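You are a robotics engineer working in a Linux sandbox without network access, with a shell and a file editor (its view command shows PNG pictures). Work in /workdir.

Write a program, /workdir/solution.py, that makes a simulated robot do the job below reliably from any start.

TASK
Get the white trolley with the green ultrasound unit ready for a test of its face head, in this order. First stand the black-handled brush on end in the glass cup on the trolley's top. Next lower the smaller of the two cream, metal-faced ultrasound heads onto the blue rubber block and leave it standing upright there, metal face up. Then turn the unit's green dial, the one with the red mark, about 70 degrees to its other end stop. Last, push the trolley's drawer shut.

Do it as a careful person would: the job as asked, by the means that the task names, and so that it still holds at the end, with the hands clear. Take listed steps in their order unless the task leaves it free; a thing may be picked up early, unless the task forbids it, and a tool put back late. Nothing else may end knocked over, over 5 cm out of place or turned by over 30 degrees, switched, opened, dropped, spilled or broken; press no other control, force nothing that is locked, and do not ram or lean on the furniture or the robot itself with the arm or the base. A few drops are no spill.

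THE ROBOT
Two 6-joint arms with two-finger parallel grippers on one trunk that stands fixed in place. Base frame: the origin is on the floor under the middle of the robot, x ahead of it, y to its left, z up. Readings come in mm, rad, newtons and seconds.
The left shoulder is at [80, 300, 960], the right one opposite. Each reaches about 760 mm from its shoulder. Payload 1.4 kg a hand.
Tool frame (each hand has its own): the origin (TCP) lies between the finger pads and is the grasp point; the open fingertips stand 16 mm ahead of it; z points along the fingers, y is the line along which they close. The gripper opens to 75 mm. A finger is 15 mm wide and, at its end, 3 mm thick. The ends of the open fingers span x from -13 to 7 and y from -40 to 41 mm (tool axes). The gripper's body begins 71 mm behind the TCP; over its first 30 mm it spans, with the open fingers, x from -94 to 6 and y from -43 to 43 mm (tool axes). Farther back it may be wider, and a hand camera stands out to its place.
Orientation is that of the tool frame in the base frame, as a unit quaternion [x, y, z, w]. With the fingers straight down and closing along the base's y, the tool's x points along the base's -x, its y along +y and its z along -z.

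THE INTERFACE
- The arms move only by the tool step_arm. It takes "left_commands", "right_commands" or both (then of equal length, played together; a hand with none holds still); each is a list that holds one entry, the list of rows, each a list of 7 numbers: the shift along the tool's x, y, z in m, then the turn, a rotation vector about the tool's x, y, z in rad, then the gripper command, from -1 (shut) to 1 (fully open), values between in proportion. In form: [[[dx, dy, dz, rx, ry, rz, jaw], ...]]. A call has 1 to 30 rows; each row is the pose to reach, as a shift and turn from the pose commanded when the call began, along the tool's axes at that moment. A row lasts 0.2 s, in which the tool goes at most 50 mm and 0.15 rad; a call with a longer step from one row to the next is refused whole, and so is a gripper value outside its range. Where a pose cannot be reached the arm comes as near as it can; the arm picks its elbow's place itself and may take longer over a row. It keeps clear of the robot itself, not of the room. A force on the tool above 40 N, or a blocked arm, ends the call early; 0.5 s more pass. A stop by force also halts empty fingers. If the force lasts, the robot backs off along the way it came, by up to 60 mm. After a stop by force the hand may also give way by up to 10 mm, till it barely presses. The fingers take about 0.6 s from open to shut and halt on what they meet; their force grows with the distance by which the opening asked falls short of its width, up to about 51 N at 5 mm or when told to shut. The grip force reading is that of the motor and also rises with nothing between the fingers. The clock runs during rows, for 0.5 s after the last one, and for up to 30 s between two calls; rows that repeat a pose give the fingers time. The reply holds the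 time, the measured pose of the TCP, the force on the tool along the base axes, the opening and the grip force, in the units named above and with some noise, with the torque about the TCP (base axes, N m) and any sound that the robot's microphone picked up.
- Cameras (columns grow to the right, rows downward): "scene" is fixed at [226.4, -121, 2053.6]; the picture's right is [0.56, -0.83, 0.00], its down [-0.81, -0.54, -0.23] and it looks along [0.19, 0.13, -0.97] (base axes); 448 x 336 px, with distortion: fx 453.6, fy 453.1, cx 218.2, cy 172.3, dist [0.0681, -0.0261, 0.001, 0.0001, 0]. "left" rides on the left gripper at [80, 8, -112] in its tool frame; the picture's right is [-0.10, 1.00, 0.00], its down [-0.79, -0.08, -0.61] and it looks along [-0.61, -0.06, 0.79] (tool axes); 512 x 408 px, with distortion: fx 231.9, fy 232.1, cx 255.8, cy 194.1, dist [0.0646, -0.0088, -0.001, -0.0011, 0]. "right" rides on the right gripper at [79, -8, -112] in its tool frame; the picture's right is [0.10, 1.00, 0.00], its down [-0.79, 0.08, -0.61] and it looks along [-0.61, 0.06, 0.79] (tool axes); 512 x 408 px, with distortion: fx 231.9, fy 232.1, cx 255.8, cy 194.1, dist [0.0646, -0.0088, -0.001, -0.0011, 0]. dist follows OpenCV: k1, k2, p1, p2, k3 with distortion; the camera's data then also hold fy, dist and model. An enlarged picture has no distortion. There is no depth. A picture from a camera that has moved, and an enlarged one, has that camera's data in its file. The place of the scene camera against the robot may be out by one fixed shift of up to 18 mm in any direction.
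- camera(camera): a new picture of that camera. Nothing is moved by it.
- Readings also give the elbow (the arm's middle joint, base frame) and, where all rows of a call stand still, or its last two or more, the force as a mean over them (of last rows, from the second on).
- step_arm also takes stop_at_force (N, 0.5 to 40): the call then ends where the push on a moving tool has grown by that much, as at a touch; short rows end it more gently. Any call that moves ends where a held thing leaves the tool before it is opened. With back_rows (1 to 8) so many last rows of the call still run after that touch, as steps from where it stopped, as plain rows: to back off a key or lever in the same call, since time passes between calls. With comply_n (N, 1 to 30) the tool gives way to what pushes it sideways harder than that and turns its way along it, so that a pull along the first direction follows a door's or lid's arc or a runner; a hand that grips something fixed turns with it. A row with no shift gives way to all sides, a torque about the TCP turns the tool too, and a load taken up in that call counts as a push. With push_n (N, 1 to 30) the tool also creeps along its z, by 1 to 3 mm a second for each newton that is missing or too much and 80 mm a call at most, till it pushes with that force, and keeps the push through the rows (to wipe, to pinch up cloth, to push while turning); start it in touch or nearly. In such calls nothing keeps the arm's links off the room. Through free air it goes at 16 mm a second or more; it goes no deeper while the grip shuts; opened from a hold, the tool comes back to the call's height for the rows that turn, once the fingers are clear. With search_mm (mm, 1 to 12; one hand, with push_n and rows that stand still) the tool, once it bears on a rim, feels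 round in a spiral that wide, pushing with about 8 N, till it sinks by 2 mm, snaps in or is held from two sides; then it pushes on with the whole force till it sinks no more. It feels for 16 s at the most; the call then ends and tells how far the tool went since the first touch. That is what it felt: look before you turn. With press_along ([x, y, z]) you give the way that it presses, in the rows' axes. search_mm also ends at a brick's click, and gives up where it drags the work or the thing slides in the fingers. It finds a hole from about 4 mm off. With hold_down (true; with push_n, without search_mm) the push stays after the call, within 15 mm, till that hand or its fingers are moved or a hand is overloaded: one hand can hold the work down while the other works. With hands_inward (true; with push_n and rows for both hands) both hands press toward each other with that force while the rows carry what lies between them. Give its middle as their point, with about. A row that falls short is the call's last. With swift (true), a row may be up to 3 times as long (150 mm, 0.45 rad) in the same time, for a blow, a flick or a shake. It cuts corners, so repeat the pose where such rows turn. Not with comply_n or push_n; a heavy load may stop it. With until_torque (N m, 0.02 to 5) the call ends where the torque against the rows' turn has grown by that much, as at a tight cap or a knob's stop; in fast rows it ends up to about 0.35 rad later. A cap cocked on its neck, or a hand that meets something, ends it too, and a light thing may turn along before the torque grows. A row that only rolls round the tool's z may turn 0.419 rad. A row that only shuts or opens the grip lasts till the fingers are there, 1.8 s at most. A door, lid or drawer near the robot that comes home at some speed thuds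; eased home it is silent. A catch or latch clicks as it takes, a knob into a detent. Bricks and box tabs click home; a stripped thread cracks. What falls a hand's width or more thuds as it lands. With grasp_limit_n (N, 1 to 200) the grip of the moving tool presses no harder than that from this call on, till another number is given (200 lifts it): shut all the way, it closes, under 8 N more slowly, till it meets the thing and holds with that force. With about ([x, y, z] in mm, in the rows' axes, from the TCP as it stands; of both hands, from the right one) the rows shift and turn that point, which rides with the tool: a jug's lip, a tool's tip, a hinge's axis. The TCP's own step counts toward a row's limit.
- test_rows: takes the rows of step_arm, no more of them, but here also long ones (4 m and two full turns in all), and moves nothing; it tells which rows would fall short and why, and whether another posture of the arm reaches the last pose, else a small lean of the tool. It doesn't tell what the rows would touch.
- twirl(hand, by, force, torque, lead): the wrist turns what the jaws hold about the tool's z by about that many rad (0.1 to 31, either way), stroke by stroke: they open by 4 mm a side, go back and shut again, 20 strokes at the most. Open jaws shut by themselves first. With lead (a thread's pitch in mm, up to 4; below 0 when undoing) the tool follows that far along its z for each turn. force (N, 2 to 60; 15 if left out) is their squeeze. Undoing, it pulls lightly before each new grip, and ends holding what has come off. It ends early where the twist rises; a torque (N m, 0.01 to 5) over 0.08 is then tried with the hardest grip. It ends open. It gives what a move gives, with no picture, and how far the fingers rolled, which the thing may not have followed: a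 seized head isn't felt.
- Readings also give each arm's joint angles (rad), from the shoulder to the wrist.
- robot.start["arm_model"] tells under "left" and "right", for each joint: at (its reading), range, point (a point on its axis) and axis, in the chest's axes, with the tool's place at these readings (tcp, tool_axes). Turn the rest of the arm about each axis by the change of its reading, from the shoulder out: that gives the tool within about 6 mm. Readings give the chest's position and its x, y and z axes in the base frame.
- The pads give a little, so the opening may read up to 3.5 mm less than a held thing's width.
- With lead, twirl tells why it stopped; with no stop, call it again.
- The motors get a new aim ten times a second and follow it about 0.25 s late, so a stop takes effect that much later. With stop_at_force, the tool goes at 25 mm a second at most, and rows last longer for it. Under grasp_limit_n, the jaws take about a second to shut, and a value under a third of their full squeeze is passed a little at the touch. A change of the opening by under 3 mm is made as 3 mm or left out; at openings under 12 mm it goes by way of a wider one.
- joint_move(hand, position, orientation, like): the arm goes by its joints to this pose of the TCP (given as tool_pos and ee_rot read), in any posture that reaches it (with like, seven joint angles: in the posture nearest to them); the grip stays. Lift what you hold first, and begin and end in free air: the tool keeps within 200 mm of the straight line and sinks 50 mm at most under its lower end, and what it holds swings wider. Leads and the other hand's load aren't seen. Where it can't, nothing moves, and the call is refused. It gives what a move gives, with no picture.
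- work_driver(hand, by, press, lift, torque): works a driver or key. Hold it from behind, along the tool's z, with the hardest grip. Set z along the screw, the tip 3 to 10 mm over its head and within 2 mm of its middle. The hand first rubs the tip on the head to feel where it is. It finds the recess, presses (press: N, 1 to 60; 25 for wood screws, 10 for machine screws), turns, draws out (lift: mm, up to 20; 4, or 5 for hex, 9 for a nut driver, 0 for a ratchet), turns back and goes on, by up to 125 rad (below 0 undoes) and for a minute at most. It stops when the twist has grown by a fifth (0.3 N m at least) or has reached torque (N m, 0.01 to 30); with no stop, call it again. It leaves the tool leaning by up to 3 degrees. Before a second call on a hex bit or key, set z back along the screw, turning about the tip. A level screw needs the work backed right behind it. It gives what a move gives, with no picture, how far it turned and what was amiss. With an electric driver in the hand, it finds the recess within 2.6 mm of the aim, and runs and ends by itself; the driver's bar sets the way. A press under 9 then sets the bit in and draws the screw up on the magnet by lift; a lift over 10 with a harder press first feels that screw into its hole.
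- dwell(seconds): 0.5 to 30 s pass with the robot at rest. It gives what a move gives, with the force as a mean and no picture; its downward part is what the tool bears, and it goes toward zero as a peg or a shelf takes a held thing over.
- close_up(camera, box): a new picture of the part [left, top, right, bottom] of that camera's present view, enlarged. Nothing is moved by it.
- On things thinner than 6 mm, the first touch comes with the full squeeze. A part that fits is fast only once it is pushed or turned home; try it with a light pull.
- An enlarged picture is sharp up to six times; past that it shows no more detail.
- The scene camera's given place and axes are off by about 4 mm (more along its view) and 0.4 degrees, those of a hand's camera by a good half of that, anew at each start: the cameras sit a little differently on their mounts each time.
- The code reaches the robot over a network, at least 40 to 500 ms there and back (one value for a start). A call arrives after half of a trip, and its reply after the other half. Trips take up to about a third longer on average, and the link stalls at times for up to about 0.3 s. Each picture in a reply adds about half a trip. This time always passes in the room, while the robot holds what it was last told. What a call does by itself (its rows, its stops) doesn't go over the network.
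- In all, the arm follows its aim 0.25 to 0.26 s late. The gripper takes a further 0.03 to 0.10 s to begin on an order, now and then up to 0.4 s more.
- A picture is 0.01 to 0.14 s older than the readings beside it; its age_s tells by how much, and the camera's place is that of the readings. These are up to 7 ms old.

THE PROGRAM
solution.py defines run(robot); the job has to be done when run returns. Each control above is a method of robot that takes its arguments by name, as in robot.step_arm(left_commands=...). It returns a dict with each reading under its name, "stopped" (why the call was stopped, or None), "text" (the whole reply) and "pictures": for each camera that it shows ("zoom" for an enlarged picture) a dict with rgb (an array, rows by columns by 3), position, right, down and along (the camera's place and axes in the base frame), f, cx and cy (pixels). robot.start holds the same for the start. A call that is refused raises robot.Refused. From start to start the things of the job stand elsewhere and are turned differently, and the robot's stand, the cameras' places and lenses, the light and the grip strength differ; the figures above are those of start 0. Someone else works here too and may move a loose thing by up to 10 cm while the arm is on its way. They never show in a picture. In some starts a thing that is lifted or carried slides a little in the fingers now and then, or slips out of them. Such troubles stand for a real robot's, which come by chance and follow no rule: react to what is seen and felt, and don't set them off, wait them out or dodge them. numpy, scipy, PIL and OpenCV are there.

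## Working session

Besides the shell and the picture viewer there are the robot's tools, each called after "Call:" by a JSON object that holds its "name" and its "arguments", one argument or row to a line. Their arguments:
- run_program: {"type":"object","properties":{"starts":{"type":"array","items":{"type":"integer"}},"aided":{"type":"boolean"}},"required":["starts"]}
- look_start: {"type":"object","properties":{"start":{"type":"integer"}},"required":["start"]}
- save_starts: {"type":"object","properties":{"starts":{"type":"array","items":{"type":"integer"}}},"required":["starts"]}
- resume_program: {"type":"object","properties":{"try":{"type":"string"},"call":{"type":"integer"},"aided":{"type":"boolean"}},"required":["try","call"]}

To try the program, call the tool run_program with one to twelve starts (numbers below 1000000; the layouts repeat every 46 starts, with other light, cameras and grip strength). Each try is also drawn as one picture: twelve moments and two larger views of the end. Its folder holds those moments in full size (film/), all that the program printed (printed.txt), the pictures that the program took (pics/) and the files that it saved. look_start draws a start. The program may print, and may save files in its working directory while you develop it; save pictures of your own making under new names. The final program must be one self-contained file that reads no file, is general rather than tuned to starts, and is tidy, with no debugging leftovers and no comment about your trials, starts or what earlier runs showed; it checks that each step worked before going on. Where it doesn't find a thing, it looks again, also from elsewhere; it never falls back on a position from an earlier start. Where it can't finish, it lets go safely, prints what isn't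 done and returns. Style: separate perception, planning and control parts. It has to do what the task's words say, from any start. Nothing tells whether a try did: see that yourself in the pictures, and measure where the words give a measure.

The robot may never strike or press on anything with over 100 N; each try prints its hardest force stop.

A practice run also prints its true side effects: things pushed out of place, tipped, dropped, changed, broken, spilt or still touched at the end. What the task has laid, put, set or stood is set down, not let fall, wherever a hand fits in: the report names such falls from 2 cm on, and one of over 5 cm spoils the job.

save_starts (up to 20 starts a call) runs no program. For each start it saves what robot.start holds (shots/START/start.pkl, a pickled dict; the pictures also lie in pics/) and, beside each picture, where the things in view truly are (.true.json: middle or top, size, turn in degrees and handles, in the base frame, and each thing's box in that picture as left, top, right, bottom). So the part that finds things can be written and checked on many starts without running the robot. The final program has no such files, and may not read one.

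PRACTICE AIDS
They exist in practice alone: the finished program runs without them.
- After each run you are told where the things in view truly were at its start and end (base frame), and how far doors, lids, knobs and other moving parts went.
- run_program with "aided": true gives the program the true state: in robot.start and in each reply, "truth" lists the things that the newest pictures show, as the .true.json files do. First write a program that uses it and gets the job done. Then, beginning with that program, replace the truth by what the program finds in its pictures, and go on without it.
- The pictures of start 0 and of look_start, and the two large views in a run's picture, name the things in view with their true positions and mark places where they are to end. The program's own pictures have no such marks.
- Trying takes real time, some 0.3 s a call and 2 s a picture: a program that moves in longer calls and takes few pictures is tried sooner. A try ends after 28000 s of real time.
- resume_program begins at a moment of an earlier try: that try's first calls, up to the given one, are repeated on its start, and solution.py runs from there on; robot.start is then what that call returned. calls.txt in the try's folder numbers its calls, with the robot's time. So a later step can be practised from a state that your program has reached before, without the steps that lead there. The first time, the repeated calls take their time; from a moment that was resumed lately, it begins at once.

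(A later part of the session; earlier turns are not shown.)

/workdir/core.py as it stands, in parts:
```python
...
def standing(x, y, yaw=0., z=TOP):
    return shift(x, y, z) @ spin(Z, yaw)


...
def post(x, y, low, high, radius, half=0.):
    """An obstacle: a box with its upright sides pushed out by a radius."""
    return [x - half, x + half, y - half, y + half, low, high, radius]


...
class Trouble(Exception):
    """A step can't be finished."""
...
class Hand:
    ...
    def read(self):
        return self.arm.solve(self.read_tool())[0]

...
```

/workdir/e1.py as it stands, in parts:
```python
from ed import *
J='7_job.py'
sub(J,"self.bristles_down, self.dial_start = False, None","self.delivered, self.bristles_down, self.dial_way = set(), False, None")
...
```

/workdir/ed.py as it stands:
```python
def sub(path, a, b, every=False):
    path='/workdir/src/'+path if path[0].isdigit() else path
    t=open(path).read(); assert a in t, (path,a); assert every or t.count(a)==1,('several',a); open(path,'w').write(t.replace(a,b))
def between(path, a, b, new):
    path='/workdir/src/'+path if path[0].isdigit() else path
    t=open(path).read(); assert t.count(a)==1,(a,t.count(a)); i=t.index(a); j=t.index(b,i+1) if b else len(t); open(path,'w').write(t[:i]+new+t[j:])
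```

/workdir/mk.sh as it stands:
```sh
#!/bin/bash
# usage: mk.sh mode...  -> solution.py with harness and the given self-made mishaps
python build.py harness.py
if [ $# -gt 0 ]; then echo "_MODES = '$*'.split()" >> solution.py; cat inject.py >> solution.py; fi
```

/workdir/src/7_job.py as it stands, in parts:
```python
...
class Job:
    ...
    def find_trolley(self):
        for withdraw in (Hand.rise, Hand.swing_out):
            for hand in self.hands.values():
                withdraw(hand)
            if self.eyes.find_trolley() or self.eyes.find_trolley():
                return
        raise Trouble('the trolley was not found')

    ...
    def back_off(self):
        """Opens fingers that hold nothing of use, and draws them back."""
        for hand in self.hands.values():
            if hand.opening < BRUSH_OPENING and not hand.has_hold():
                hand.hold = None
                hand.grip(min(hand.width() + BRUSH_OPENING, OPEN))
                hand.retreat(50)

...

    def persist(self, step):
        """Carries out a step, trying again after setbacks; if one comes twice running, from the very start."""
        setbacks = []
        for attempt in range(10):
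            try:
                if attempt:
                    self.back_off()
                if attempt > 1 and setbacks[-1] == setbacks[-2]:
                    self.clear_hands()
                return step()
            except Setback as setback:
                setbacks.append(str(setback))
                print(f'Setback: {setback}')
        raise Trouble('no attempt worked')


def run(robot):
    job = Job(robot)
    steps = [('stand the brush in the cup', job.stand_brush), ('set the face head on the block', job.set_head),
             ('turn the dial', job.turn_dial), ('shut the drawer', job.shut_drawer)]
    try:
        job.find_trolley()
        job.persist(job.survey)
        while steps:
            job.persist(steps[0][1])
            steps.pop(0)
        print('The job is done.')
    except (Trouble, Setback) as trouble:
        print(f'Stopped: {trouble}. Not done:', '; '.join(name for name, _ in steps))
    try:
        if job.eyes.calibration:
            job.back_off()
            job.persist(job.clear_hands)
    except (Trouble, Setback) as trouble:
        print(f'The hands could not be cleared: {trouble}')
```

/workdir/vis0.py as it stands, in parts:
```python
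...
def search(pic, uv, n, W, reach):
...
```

Call:
{"name": "run_program", "arguments": {
  "starts": [157,111,162,139,153,154],
  "aided": true
}}

```text
start 157: the program ran to its end; ended at 358 s after 163 calls; force stops 0; side effects: none; picture: runs/024_start157/film.png
truly, at the start (base frame, mm): mask brush middle [697.0, 275.0, 770.0], turned 0.0 degrees; stick cup middle [410.0, 465.0, 810.0], turned -90.0 degrees; face ultrasound head middle [542.0, 278.0, 834.0], turned 23.0 degrees; test block middle [420.0, 360.0, 783.0], turned -90.0 degrees; ultrasound unit head dial middle [820.0, 314.0, 853.0], turned to 0.0 degrees (shut 0.0, open 70.0); white trolley drawer middle [650.0, 264.0, 671.0], slid to 100.0 (shut 0.0, open 270.0); eye shield middle [479.0, 324.0, 654.0], turned -4.0 degrees; lip wands box middle [415.0, 560.0, 796.0], turned 0.0 degrees; eye shield middle [481.0, 256.0, 654.0], turned 4.0 degrees; ultrasound unit start button middle [695.0, 323.0, 857.0], slid to -0.0 (shut 0.0, open 2.0); body ultrasound head middle [535.0, 510.0, 1106.0], turned -90.0 degrees; gel pad sachet middle [634.0, 259.0, 651.0], turned -1.0 degrees; gel pad sachet middle [635.0, 394.0, 651.0], turned -1.0 degrees; ultrasound unit middle [695.0, 455.0, 979.0], turned 0.0 degrees; skin prep bottle middle [405.0, 375.0, 481.0], turned -42.0 degrees
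truly, at the end (base frame, mm): mask brush middle [398.0, 480.0, 847.0], turned -57.0 degrees; stick cup middle [410.0, 465.0, 810.0], turned -90.0 degrees; face ultrasound head middle [425.0, 360.0, 870.0], turned 22.0 degrees; test block middle [420.0, 360.0, 783.0], turned -90.0 degrees; ultrasound unit head dial middle [820.0, 314.0, 853.0], turned to 69.0 degrees (shut 0.0, open 70.0); white trolley drawer middle [650.0, 364.0, 671.0], slid to -0.0 (shut 0.0, open 270.0); body ultrasound head middle [535.0, 510.0, 1106.0], turned -90.0 degrees; lip wands box middle [415.0, 560.0, 796.0], turned 0.0 degrees; ultrasound unit power button middle [555.0, 323.0, 857.0], slid to -0.0 (shut 0.0, open 2.0)
truly, parts that move: ultrasound unit head dial turns from 0 (shut) to 70 (open) degrees: 0 at the start, 0 to 69 on the way, 69 at the end; white trolley drawer slides from 0 (shut) to 270 (open) mm: 100 at the start, -0 to 151.5 on the way, -0 at the end; ultrasound unit start button slides from 0 (shut) to 2 (open) mm: -0 at the start, -0 to -0 on the way, -0 at the end; ultrasound unit power button slides from 0 (shut) to 2 (open) mm: -0 at the start, -0 to -0 on the way, -0 at the end
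Setback: the left arm was stopped: stopped in row 9 (left hand): the held thing left the tool; the commanded pose is now the measured one
The job is done.
calls 163 pics 69 571s

start 111: the program ran to its end; ended at 322 s after 140 calls; force stops 0; side effects: none; picture: runs/024_start111/film.png
truly, at the start (base frame, mm): mask brush middle [697.0, 275.0, 770.0], turned 0.0 degrees; stick cup middle [410.0, 465.0, 810.0], turned -90.0 degrees; face ultrasound head middle [542.0, 278.0, 834.0], turned 23.0 degrees; test block middle [420.0, 360.0, 783.0], turned -90.0 degrees; ultrasound unit head dial middle [820.0, 314.0, 853.0], turned to 0.0 degrees (shut 0.0, open 70.0); white trolley drawer middle [650.0, 264.0, 671.0], slid to 100.0 (shut 0.0, open 270.0); ultrasound unit power button middle [555.0, 323.0, 857.0], slid to -0.0 (shut 0.0, open 2.0); eye shield middle [479.0, 324.0, 654.0], turned -4.0 degrees; lip wands box middle [415.0, 560.0, 796.0], turned 0.0 degrees; eye shield middle [481.0, 256.0, 654.0], turned 4.0 degrees; ultrasound unit start button middle [695.0, 323.0, 857.0], slid to -0.0 (shut 0.0, open 2.0); body ultrasound head middle [535.0, 510.0, 1106.0], turned -90.0 degrees; gel pad sachet middle [634.0, 259.0, 651.0], turned -1.0 degrees; gel pad sachet middle [635.0, 394.0, 651.0], turned -1.0 degrees; ultrasound unit middle [695.0, 455.0, 979.0], turned 0.0 degrees; skin prep bottle middle [405.0, 375.0, 481.0], turned -42.0 degrees
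truly, at the end (base frame, mm): mask brush middle [396.0, 476.0, 848.0], turned -35.0 degrees; stick cup middle [410.0, 465.0, 810.0], turned -90.0 degrees; face ultrasound head middle [422.0, 359.0, 870.0], turned 22.0 degrees; test block middle [420.0, 360.0, 783.0], turned -90.0 degrees; ultrasound unit head dial middle [820.0, 314.0, 853.0], turned to 69.1 degrees (shut 0.0, open 70.0); white trolley drawer middle [650.0, 364.0, 671.0], slid to -0.0 (shut 0.0, open 270.0); body ultrasound head middle [535.0, 510.0, 1106.0], turned -90.0 degrees; lip wands box middle [415.0, 560.0, 796.0], turned 0.0 degrees; ultrasound unit power button middle [555.0, 323.0, 857.0], slid to -0.0 (shut 0.0, open 2.0)
truly, parts that move: ultrasound unit head dial turns from 0 (shut) to 70 (open) degrees: 0 at the start, 0 to 70 on the way, 69.1 at the end; white trolley drawer slides from 0 (shut) to 270 (open) mm: 100 at the start, -0 to 100 on the way, -0 at the end; ultrasound unit power button slides from 0 (shut) to 2 (open) mm: -0 at the start, -0 to -0 on the way, -0 at the end; ultrasound unit start button slides from 0 (shut) to 2 (open) mm: -0 at the start, -0 to -0 on the way, -0 at the end
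The job is done.
calls 140 pics 58 499s

start 162: the program ran to its end; ended at 268 s after 128 calls; force stops 0; side effects: none; picture: runs/024_start162/film.png
truly, at the start (base frame, mm): mask brush middle [640.0, 275.0, 770.0], turned 6.0 degrees; stick cup middle [425.0, 459.0, 810.0], turned 180.0 degrees; face ultrasound head middle [460.0, 275.0, 834.0], turned -90.0 degrees; test block middle [420.0, 360.0, 783.0], turned -90.0 degrees; ultrasound unit head dial middle [820.0, 314.0, 853.0], turned to 0.0 degrees (shut 0.0, open 70.0); white trolley drawer middle [650.0, 264.0, 671.0], slid to 100.0 (shut 0.0, open 270.0); ultrasound unit power button middle [555.0, 323.0, 857.0], slid to -0.0 (shut 0.0, open 2.0); eye shield middle [479.0, 324.0, 654.0], turned -4.0 degrees; eye shield middle [481.0, 256.0, 654.0], turned 4.0 degrees; lip wands box middle [415.0, 560.0, 796.0], turned 0.0 degrees; ultrasound unit start button middle [695.0, 323.0, 857.0], slid to -0.0 (shut 0.0, open 2.0); body ultrasound head middle [535.0, 510.0, 1106.0], turned -90.0 degrees; gel pad sachet middle [634.0, 259.0, 651.0], turned -1.0 degrees; gel pad sachet middle [635.0, 394.0, 651.0], turned -1.0 degrees; ultrasound unit middle [695.0, 455.0, 979.0], turned 0.0 degrees; skin prep bottle middle [405.0, 375.0, 481.0], turned -42.0 degrees
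truly, at the end (base frame, mm): mask brush middle [411.0, 471.0, 847.0], turned -38.0 degrees; stick cup middle [425.0, 459.0, 810.0], turned 180.0 degrees; face ultrasound head middle [422.0, 358.0, 870.0], turned -105.0 degrees; test block middle [420.0, 360.0, 783.0], turned -90.0 degrees; ultrasound unit head dial middle [820.0, 314.0, 853.0], turned to 68.9 degrees (shut 0.0, open 70.0); white trolley drawer middle [650.0, 364.0, 671.0], slid to -0.0 (shut 0.0, open 270.0); body ultrasound head middle [535.0, 510.0, 1106.0], turned -90.0 degrees; lip wands box middle [415.0, 560.0, 796.0], turned 0.0 degrees; ultrasound unit power button middle [555.0, 323.0, 857.0], slid to -0.0 (shut 0.0, open 2.0); eye shield middle [481.0, 364.0, 654.0], turned 3.0 degrees
truly, parts that move: ultrasound unit head dial turns from 0 (shut) to 70 (open) degrees: 0 at the start, 0 to 70 on the way, 68.9 at the end; white trolley drawer slides from 0 (shut) to 270 (open) mm: 100 at the start, -0 to 100 on the way, -0 at the end; ultrasound unit power button slides from 0 (shut) to 2 (open) mm: -0 at the start, -0 to -0 on the way, -0 at the end; ultrasound unit start button slides from 0 (shut) to 2 (open) mm: -0 at the start, -0 to -0 on the way, -0 at the end
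The job is done.
calls 128 pics 55 422s

start 139: the program ran to its end; ended at 318 s after 149 calls; force stops 0; side effects: none; picture: runs/024_start139/film.png
truly, at the start (base frame, mm): mask brush middle [605.0, -142.0, 770.0], turned -58.0 degrees; stick cup middle [477.0, 251.0, 810.0], turned -135.0 degrees; face ultrasound head middle [378.0, 81.0, 834.0], turned -135.0 degrees; test block middle [410.0, 170.0, 783.0], turned -135.0 degrees; ultrasound unit head dial middle [660.0, -146.0, 853.0], turned to 0.0 degrees (shut 0.0, open 70.0); white trolley drawer middle [505.0, -61.0, 671.0], slid to 100.0 (shut 0.0, open 270.0); lip wands box middle [548.0, 315.0, 796.0], turned -45.0 degrees; ultrasound unit power button middle [479.0, 48.0, 857.0], slid to -0.0 (shut 0.0, open 2.0); eye shield middle [426.0, 103.0, 654.0], turned -49.0 degrees; ultrasound unit start button middle [578.0, -51.0, 857.0], slid to -0.0 (shut 0.0, open 2.0); ultrasound unit cord middle [687.0, 326.0, 763.0]; gel pad sachet middle [556.0, -120.0, 651.0], turned -42.0 degrees; body ultrasound head middle [598.0, 194.0, 1106.0], turned -135.0 degrees; eye shield middle [379.0, 53.0, 654.0], turned -41.0 degrees; gel pad sachet middle [624.0, -188.0, 651.0], turned -42.0 degrees; gel pad sachet middle [489.0, -53.0, 651.0], turned -46.0 degrees
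truly, at the end (base frame, mm): mask brush middle [494.0, 261.0, 849.0], turned 33.0 degrees; stick cup middle [477.0, 251.0, 810.0], turned -135.0 degrees; face ultrasound head middle [411.0, 169.0, 870.0], turned -154.0 degrees; test block middle [410.0, 170.0, 783.0], turned -135.0 degrees; ultrasound unit head dial middle [660.0, -146.0, 853.0], turned to 70.0 degrees (shut 0.0, open 70.0); white trolley drawer middle [576.0, 10.0, 671.0], slid to -0.0 (shut 0.0, open 270.0); lip wands box middle [548.0, 315.0, 796.0], turned -45.0 degrees; body ultrasound head middle [598.0, 194.0, 1106.0], turned -135.0 degrees
truly, parts that move: ultrasound unit head dial turns from 0 (shut) to 70 (open) degrees: 0 at the start, 0 to 70 on the way, 70 at the end; white trolley drawer slides from 0 (shut) to 270 (open) mm: 100 at the start, -0 to 100 on the way, -0 at the end; ultrasound unit power button slides from 0 (shut) to 2 (open) mm: -0 at the start, -0 to -0 on the way, -0 at the end; ultrasound unit start button slides from 0 (shut) to 2 (open) mm: -0 at the start, -0 to -0 on the way, -0 at the end
Setback: the right arm was stopped: stopped in row 8 (right hand): the held thing left the tool; the commanded pose is now the measured one
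The job is done.
calls 149 pics 66 474s

start 153: the program ran to its end; ended at 261 s after 130 calls; force stops 0; side effects: none; picture: runs/024_start153/film.png
truly, at the start (base frame, mm): mask brush middle [607.0, 326.0, 770.0], turned -2.0 degrees; stick cup middle [387.0, 527.0, 810.0], turned 88.0 degrees; face ultrasound head middle [384.0, 322.0, 834.0], turned 179.0 degrees; test block middle [370.0, 410.0, 783.0], turned -90.0 degrees; ultrasound unit head dial middle [770.0, 364.0, 853.0], turned to 0.0 degrees (shut 0.0, open 70.0); white trolley drawer middle [600.0, 314.0, 671.0], slid to 100.0 (shut 0.0, open 270.0); ultrasound unit power button middle [505.0, 373.0, 857.0], slid to -0.0 (shut 0.0, open 2.0); eye shield middle [431.0, 306.0, 654.0], turned 4.0 degrees; eye shield middle [429.0, 374.0, 654.0], turned -4.0 degrees; lip wands box middle [365.0, 610.0, 796.0], turned 0.0 degrees; ultrasound unit start button middle [645.0, 373.0, 857.0], slid to -0.0 (shut 0.0, open 2.0); gel pad sachet middle [584.0, 309.0, 651.0], turned -1.0 degrees; gel pad sachet middle [585.0, 444.0, 651.0], turned -1.0 degrees; body ultrasound head middle [485.0, 560.0, 1106.0], turned -90.0 degrees; ultrasound unit middle [645.0, 505.0, 979.0], turned 0.0 degrees; skin prep bottle middle [355.0, 425.0, 481.0], turned -42.0 degrees
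truly, at the end (base frame, mm): mask brush middle [406.0, 525.0, 853.0], turned 175.0 degrees; stick cup middle [387.0, 527.0, 810.0], turned 88.0 degrees; face ultrasound head middle [370.0, 412.0, 870.0], turned -180.0 degrees; test block middle [370.0, 410.0, 783.0], turned -90.0 degrees; ultrasound unit head dial middle [770.0, 364.0, 853.0], turned to 69.5 degrees (shut 0.0, open 70.0); white trolley drawer middle [600.0, 414.0, 671.0], slid to -0.0 (shut 0.0, open 270.0); body ultrasound head middle [485.0, 560.0, 1106.0], turned -90.0 degrees; ultrasound unit power button middle [505.0, 373.0, 857.0], slid to -0.0 (shut 0.0, open 2.0); lip wands box middle [365.0, 610.0, 796.0], turned 0.0 degrees; ultrasound unit middle [645.0, 505.0, 979.0], turned 0.0 degrees; eye shield middle [431.0, 418.0, 654.0], turned 4.0 degrees; ultrasound unit start button middle [645.0, 373.0, 857.0], slid to -0.0 (shut 0.0, open 2.0); eye shield middle [429.0, 484.0, 654.0], turned -4.0 degrees
truly, parts that move: ultrasound unit head dial turns from 0 (shut) to 70 (open) degrees: 0 at the start, 0 to 70 on the way, 69.5 at the end; white trolley drawer slides from 0 (shut) to 270 (open) mm: 100 at the start, -0 to 100 on the way, -0 at the end; ultrasound unit power button slides from 0 (shut) to 2 (open) mm: -0 at the start, -0 to -0 on the way, -0 at the end; ultrasound unit start button slides from 0 (shut) to 2 (open) mm: -0 at the start, -0 to -0 on the way, -0 at the end
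The job is done.
calls 130 pics 58 402s

start 154: the program ran to its end; ended at 331 s after 155 calls; force stops 0; side effects: none; picture: runs/024_start154/film.png
truly, at the start (base frame, mm): mask brush middle [647.0, 325.0, 770.0], turned 0.0 degrees; stick cup middle [351.0, 517.0, 810.0], turned 151.0 degrees; face ultrasound head middle [410.0, 325.0, 834.0], turned -90.0 degrees; test block middle [370.0, 410.0, 783.0], turned -90.0 degrees; ultrasound unit head dial middle [770.0, 364.0, 853.0], turned to 0.0 degrees (shut 0.0, open 70.0); white trolley drawer middle [600.0, 314.0, 671.0], slid to 100.0 (shut 0.0, open 270.0); ultrasound unit power button middle [505.0, 373.0, 857.0], slid to -0.0 (shut 0.0, open 2.0); eye shield middle [431.0, 306.0, 654.0], turned 4.0 degrees; eye shield middle [429.0, 374.0, 654.0], turned -4.0 degrees; ultrasound unit start button middle [645.0, 373.0, 857.0], slid to -0.0 (shut 0.0, open 2.0); gel pad sachet middle [584.0, 309.0, 651.0], turned -1.0 degrees; gel pad sachet middle [585.0, 444.0, 651.0], turned -1.0 degrees; ultrasound unit middle [645.0, 505.0, 979.0], turned 0.0 degrees; body ultrasound head middle [485.0, 560.0, 1106.0], turned -90.0 degrees; skin prep bottle middle [355.0, 425.0, 481.0], turned -42.0 degrees; gel pad sachet middle [679.0, 308.0, 651.0], turned 3.0 degrees
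truly, at the end (base frame, mm): mask brush middle [337.0, 528.0, 847.0], turned -38.0 degrees; stick cup middle [351.0, 517.0, 810.0], turned 151.0 degrees; face ultrasound head middle [373.0, 407.0, 870.0], turned -105.0 degrees; test block middle [370.0, 410.0, 783.0], turned -90.0 degrees; ultrasound unit head dial middle [770.0, 364.0, 853.0], turned to 69.6 degrees (shut 0.0, open 70.0); white trolley drawer middle [600.0, 414.0, 671.0], slid to -0.0 (shut 0.0, open 270.0); body ultrasound head middle [485.0, 560.0, 1106.0], turned -90.0 degrees; ultrasound unit power button middle [505.0, 373.0, 857.0], slid to -0.0 (shut 0.0, open 2.0); ultrasound unit middle [645.0, 505.0, 979.0], turned 0.0 degrees; ultrasound unit start button middle [645.0, 373.0, 857.0], slid to -0.0 (shut 0.0, open 2.0); eye shield middle [431.0, 417.0, 654.0], turned 3.0 degrees; eye shield middle [429.0, 485.0, 654.0], turned -3.0 degrees
truly, parts that move: ultrasound unit head dial turns from 0 (shut) to 70 (open) degrees: 0 at the start, 0 to 70 on the way, 69.6 at the end; white trolley drawer slides from 0 (shut) to 270 (open) mm: 100 at the start, -0 to 100 on the way, -0 at the end; ultrasound unit power button slides from 0 (shut) to 2 (open) mm: -0 at the start, -0 to -0 on the way, -0 at the end; ultrasound unit start button slides from 0 (shut) to 2 (open) mm: -0 at the start, -0 to -0 on the way, -0 at the end
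The job is done.
calls 155 pics 66 472s
```

```bash
cd /workdir && for f in runs/0{13,14,15,16,17,18,19,20,21,23,24}_*/log.txt; do python - $f <<'EOF'
import sys,re
L=open(sys.argv[1]).read().splitlines()
for i,l in enumerate(L):
    if 'REPLY' in l and 'left the tool' in l:
        n=l.split()[0]; pre=[x for x in L[:i] if re.match(r'\[\d+\] (line|grip|travel)',x)][-2:]; post=[x for x in L[i:i+25] if 'TRUE mask' in x or 'TRUE face' in x][:2]; at=[x for x in L[i:] if ' at [' in x][:1]
        c=lambda s:re.sub(r' +',' ',s)[:58]
        print(sys.argv[1][5:-8],n,re.search(r'row \d+',l)[0],'|',c(pre[-1]),'|',*map(c,at),'|',c(post[-1])[10:] if post else '')
EOF
done
```

```text
013_start42 [35] row 12 | [34] grip (0, 35) right at [-66.1 18.2 788.5] w8.2 F[-2.8  | [36] grip (28.0,) right at [-70.3 -8.2 847.2] w28.1 F[-0.1 | mask brush ((-13, -73, 652), 183, 180)
018_start58 [40] row 11 | [39] grip (0, 35) right at [ 26.7 33.2 784.3] w8.4 F[-6.2  | [41] grip (28.0,) right at [ 31. 14.6 848.9] w28.1 F[-1.1  | mask brush ((-1, 4, 770), -17, 180)
021_start108 [117] row 3 | [116] grip (0, 25) left at [162.7 34.1 852.1] w21.4 F[-9.8 | [118] grip (28.0,) left at [159.3 33. 825. ] w28.1 F[-3.4  | 
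021_start120 [48] row 3 | [44] travel right at [-238.3 218.6 1008.4] miss [1. 0.5 0. | [49] grip (28.0,) right at [-240.7 208.8 901.2] w27.9 F[ 0 | mask brush ((-243, 221, 850), 85, 95)
024_start139 [50] row 8 | [49] travel right at [171.1 -10.6 856.3] miss [1.8 2. 3.7] | [51] grip (28.0,) right at [167.4 0.8 791.6] w28.1 F[-0.3  | mask brush ((122, 16, 770), -14, 0)
024_start157 [39] row 9 | [38] line left at [-37.8 -14.8 839.8] miss [-3.4 -0.4 -9.3 | [40] grip (28.0,) left at [-133.9 -96.9 838.9] w28.0 F[ 0. | mask brush ((-143, -33, 654), 40, 90)
```

```bash
cd /workdir && python - <<'EOF'
from ed import *
sub('7_job.py','''    def persist(self, step):''','''    def last_look(self):
        """Checks that the later steps have left the brush and the head standing."""
        for name, stands in (('brush', self.brush_stands), ('head', self.head_stands)):
            if not stands(self.hands['left']):
                raise Trouble(f'the {name} is no longer seen standing in its place')

    def persist(self, step):''')
between('7_job.py','def run(robot):',None,'''def run(robot):
    job, failures = Job(robot), (Trouble, Setback, robot.Refused)
    steps = [('stand the brush in the cup', job.stand_brush), ('set the face head on the block', job.set_head),
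             ('turn the dial', job.turn_dial), ('shut the drawer', job.shut_drawer),
             ('see that it all still holds', job.last_look)]
    try:
        job.find_trolley()
        job.persist(job.survey)
        while steps:
            job.persist(steps[0][1])
            steps.pop(0)
        print('The job is done.')
    except failures as trouble:
        print(f'Stopped: {trouble}. Not done:', '; '.join(name for name, _ in steps))
    try:
        if job.eyes.calibration:
            job.back_off()
            job.persist(job.clear_hands)
    except failures as trouble:
        print(f'The hands could not be cleared: {trouble}')
''')
EOF
./mk.sh; python -c "import solution"
```

```text
2096 lines; longest 120
```

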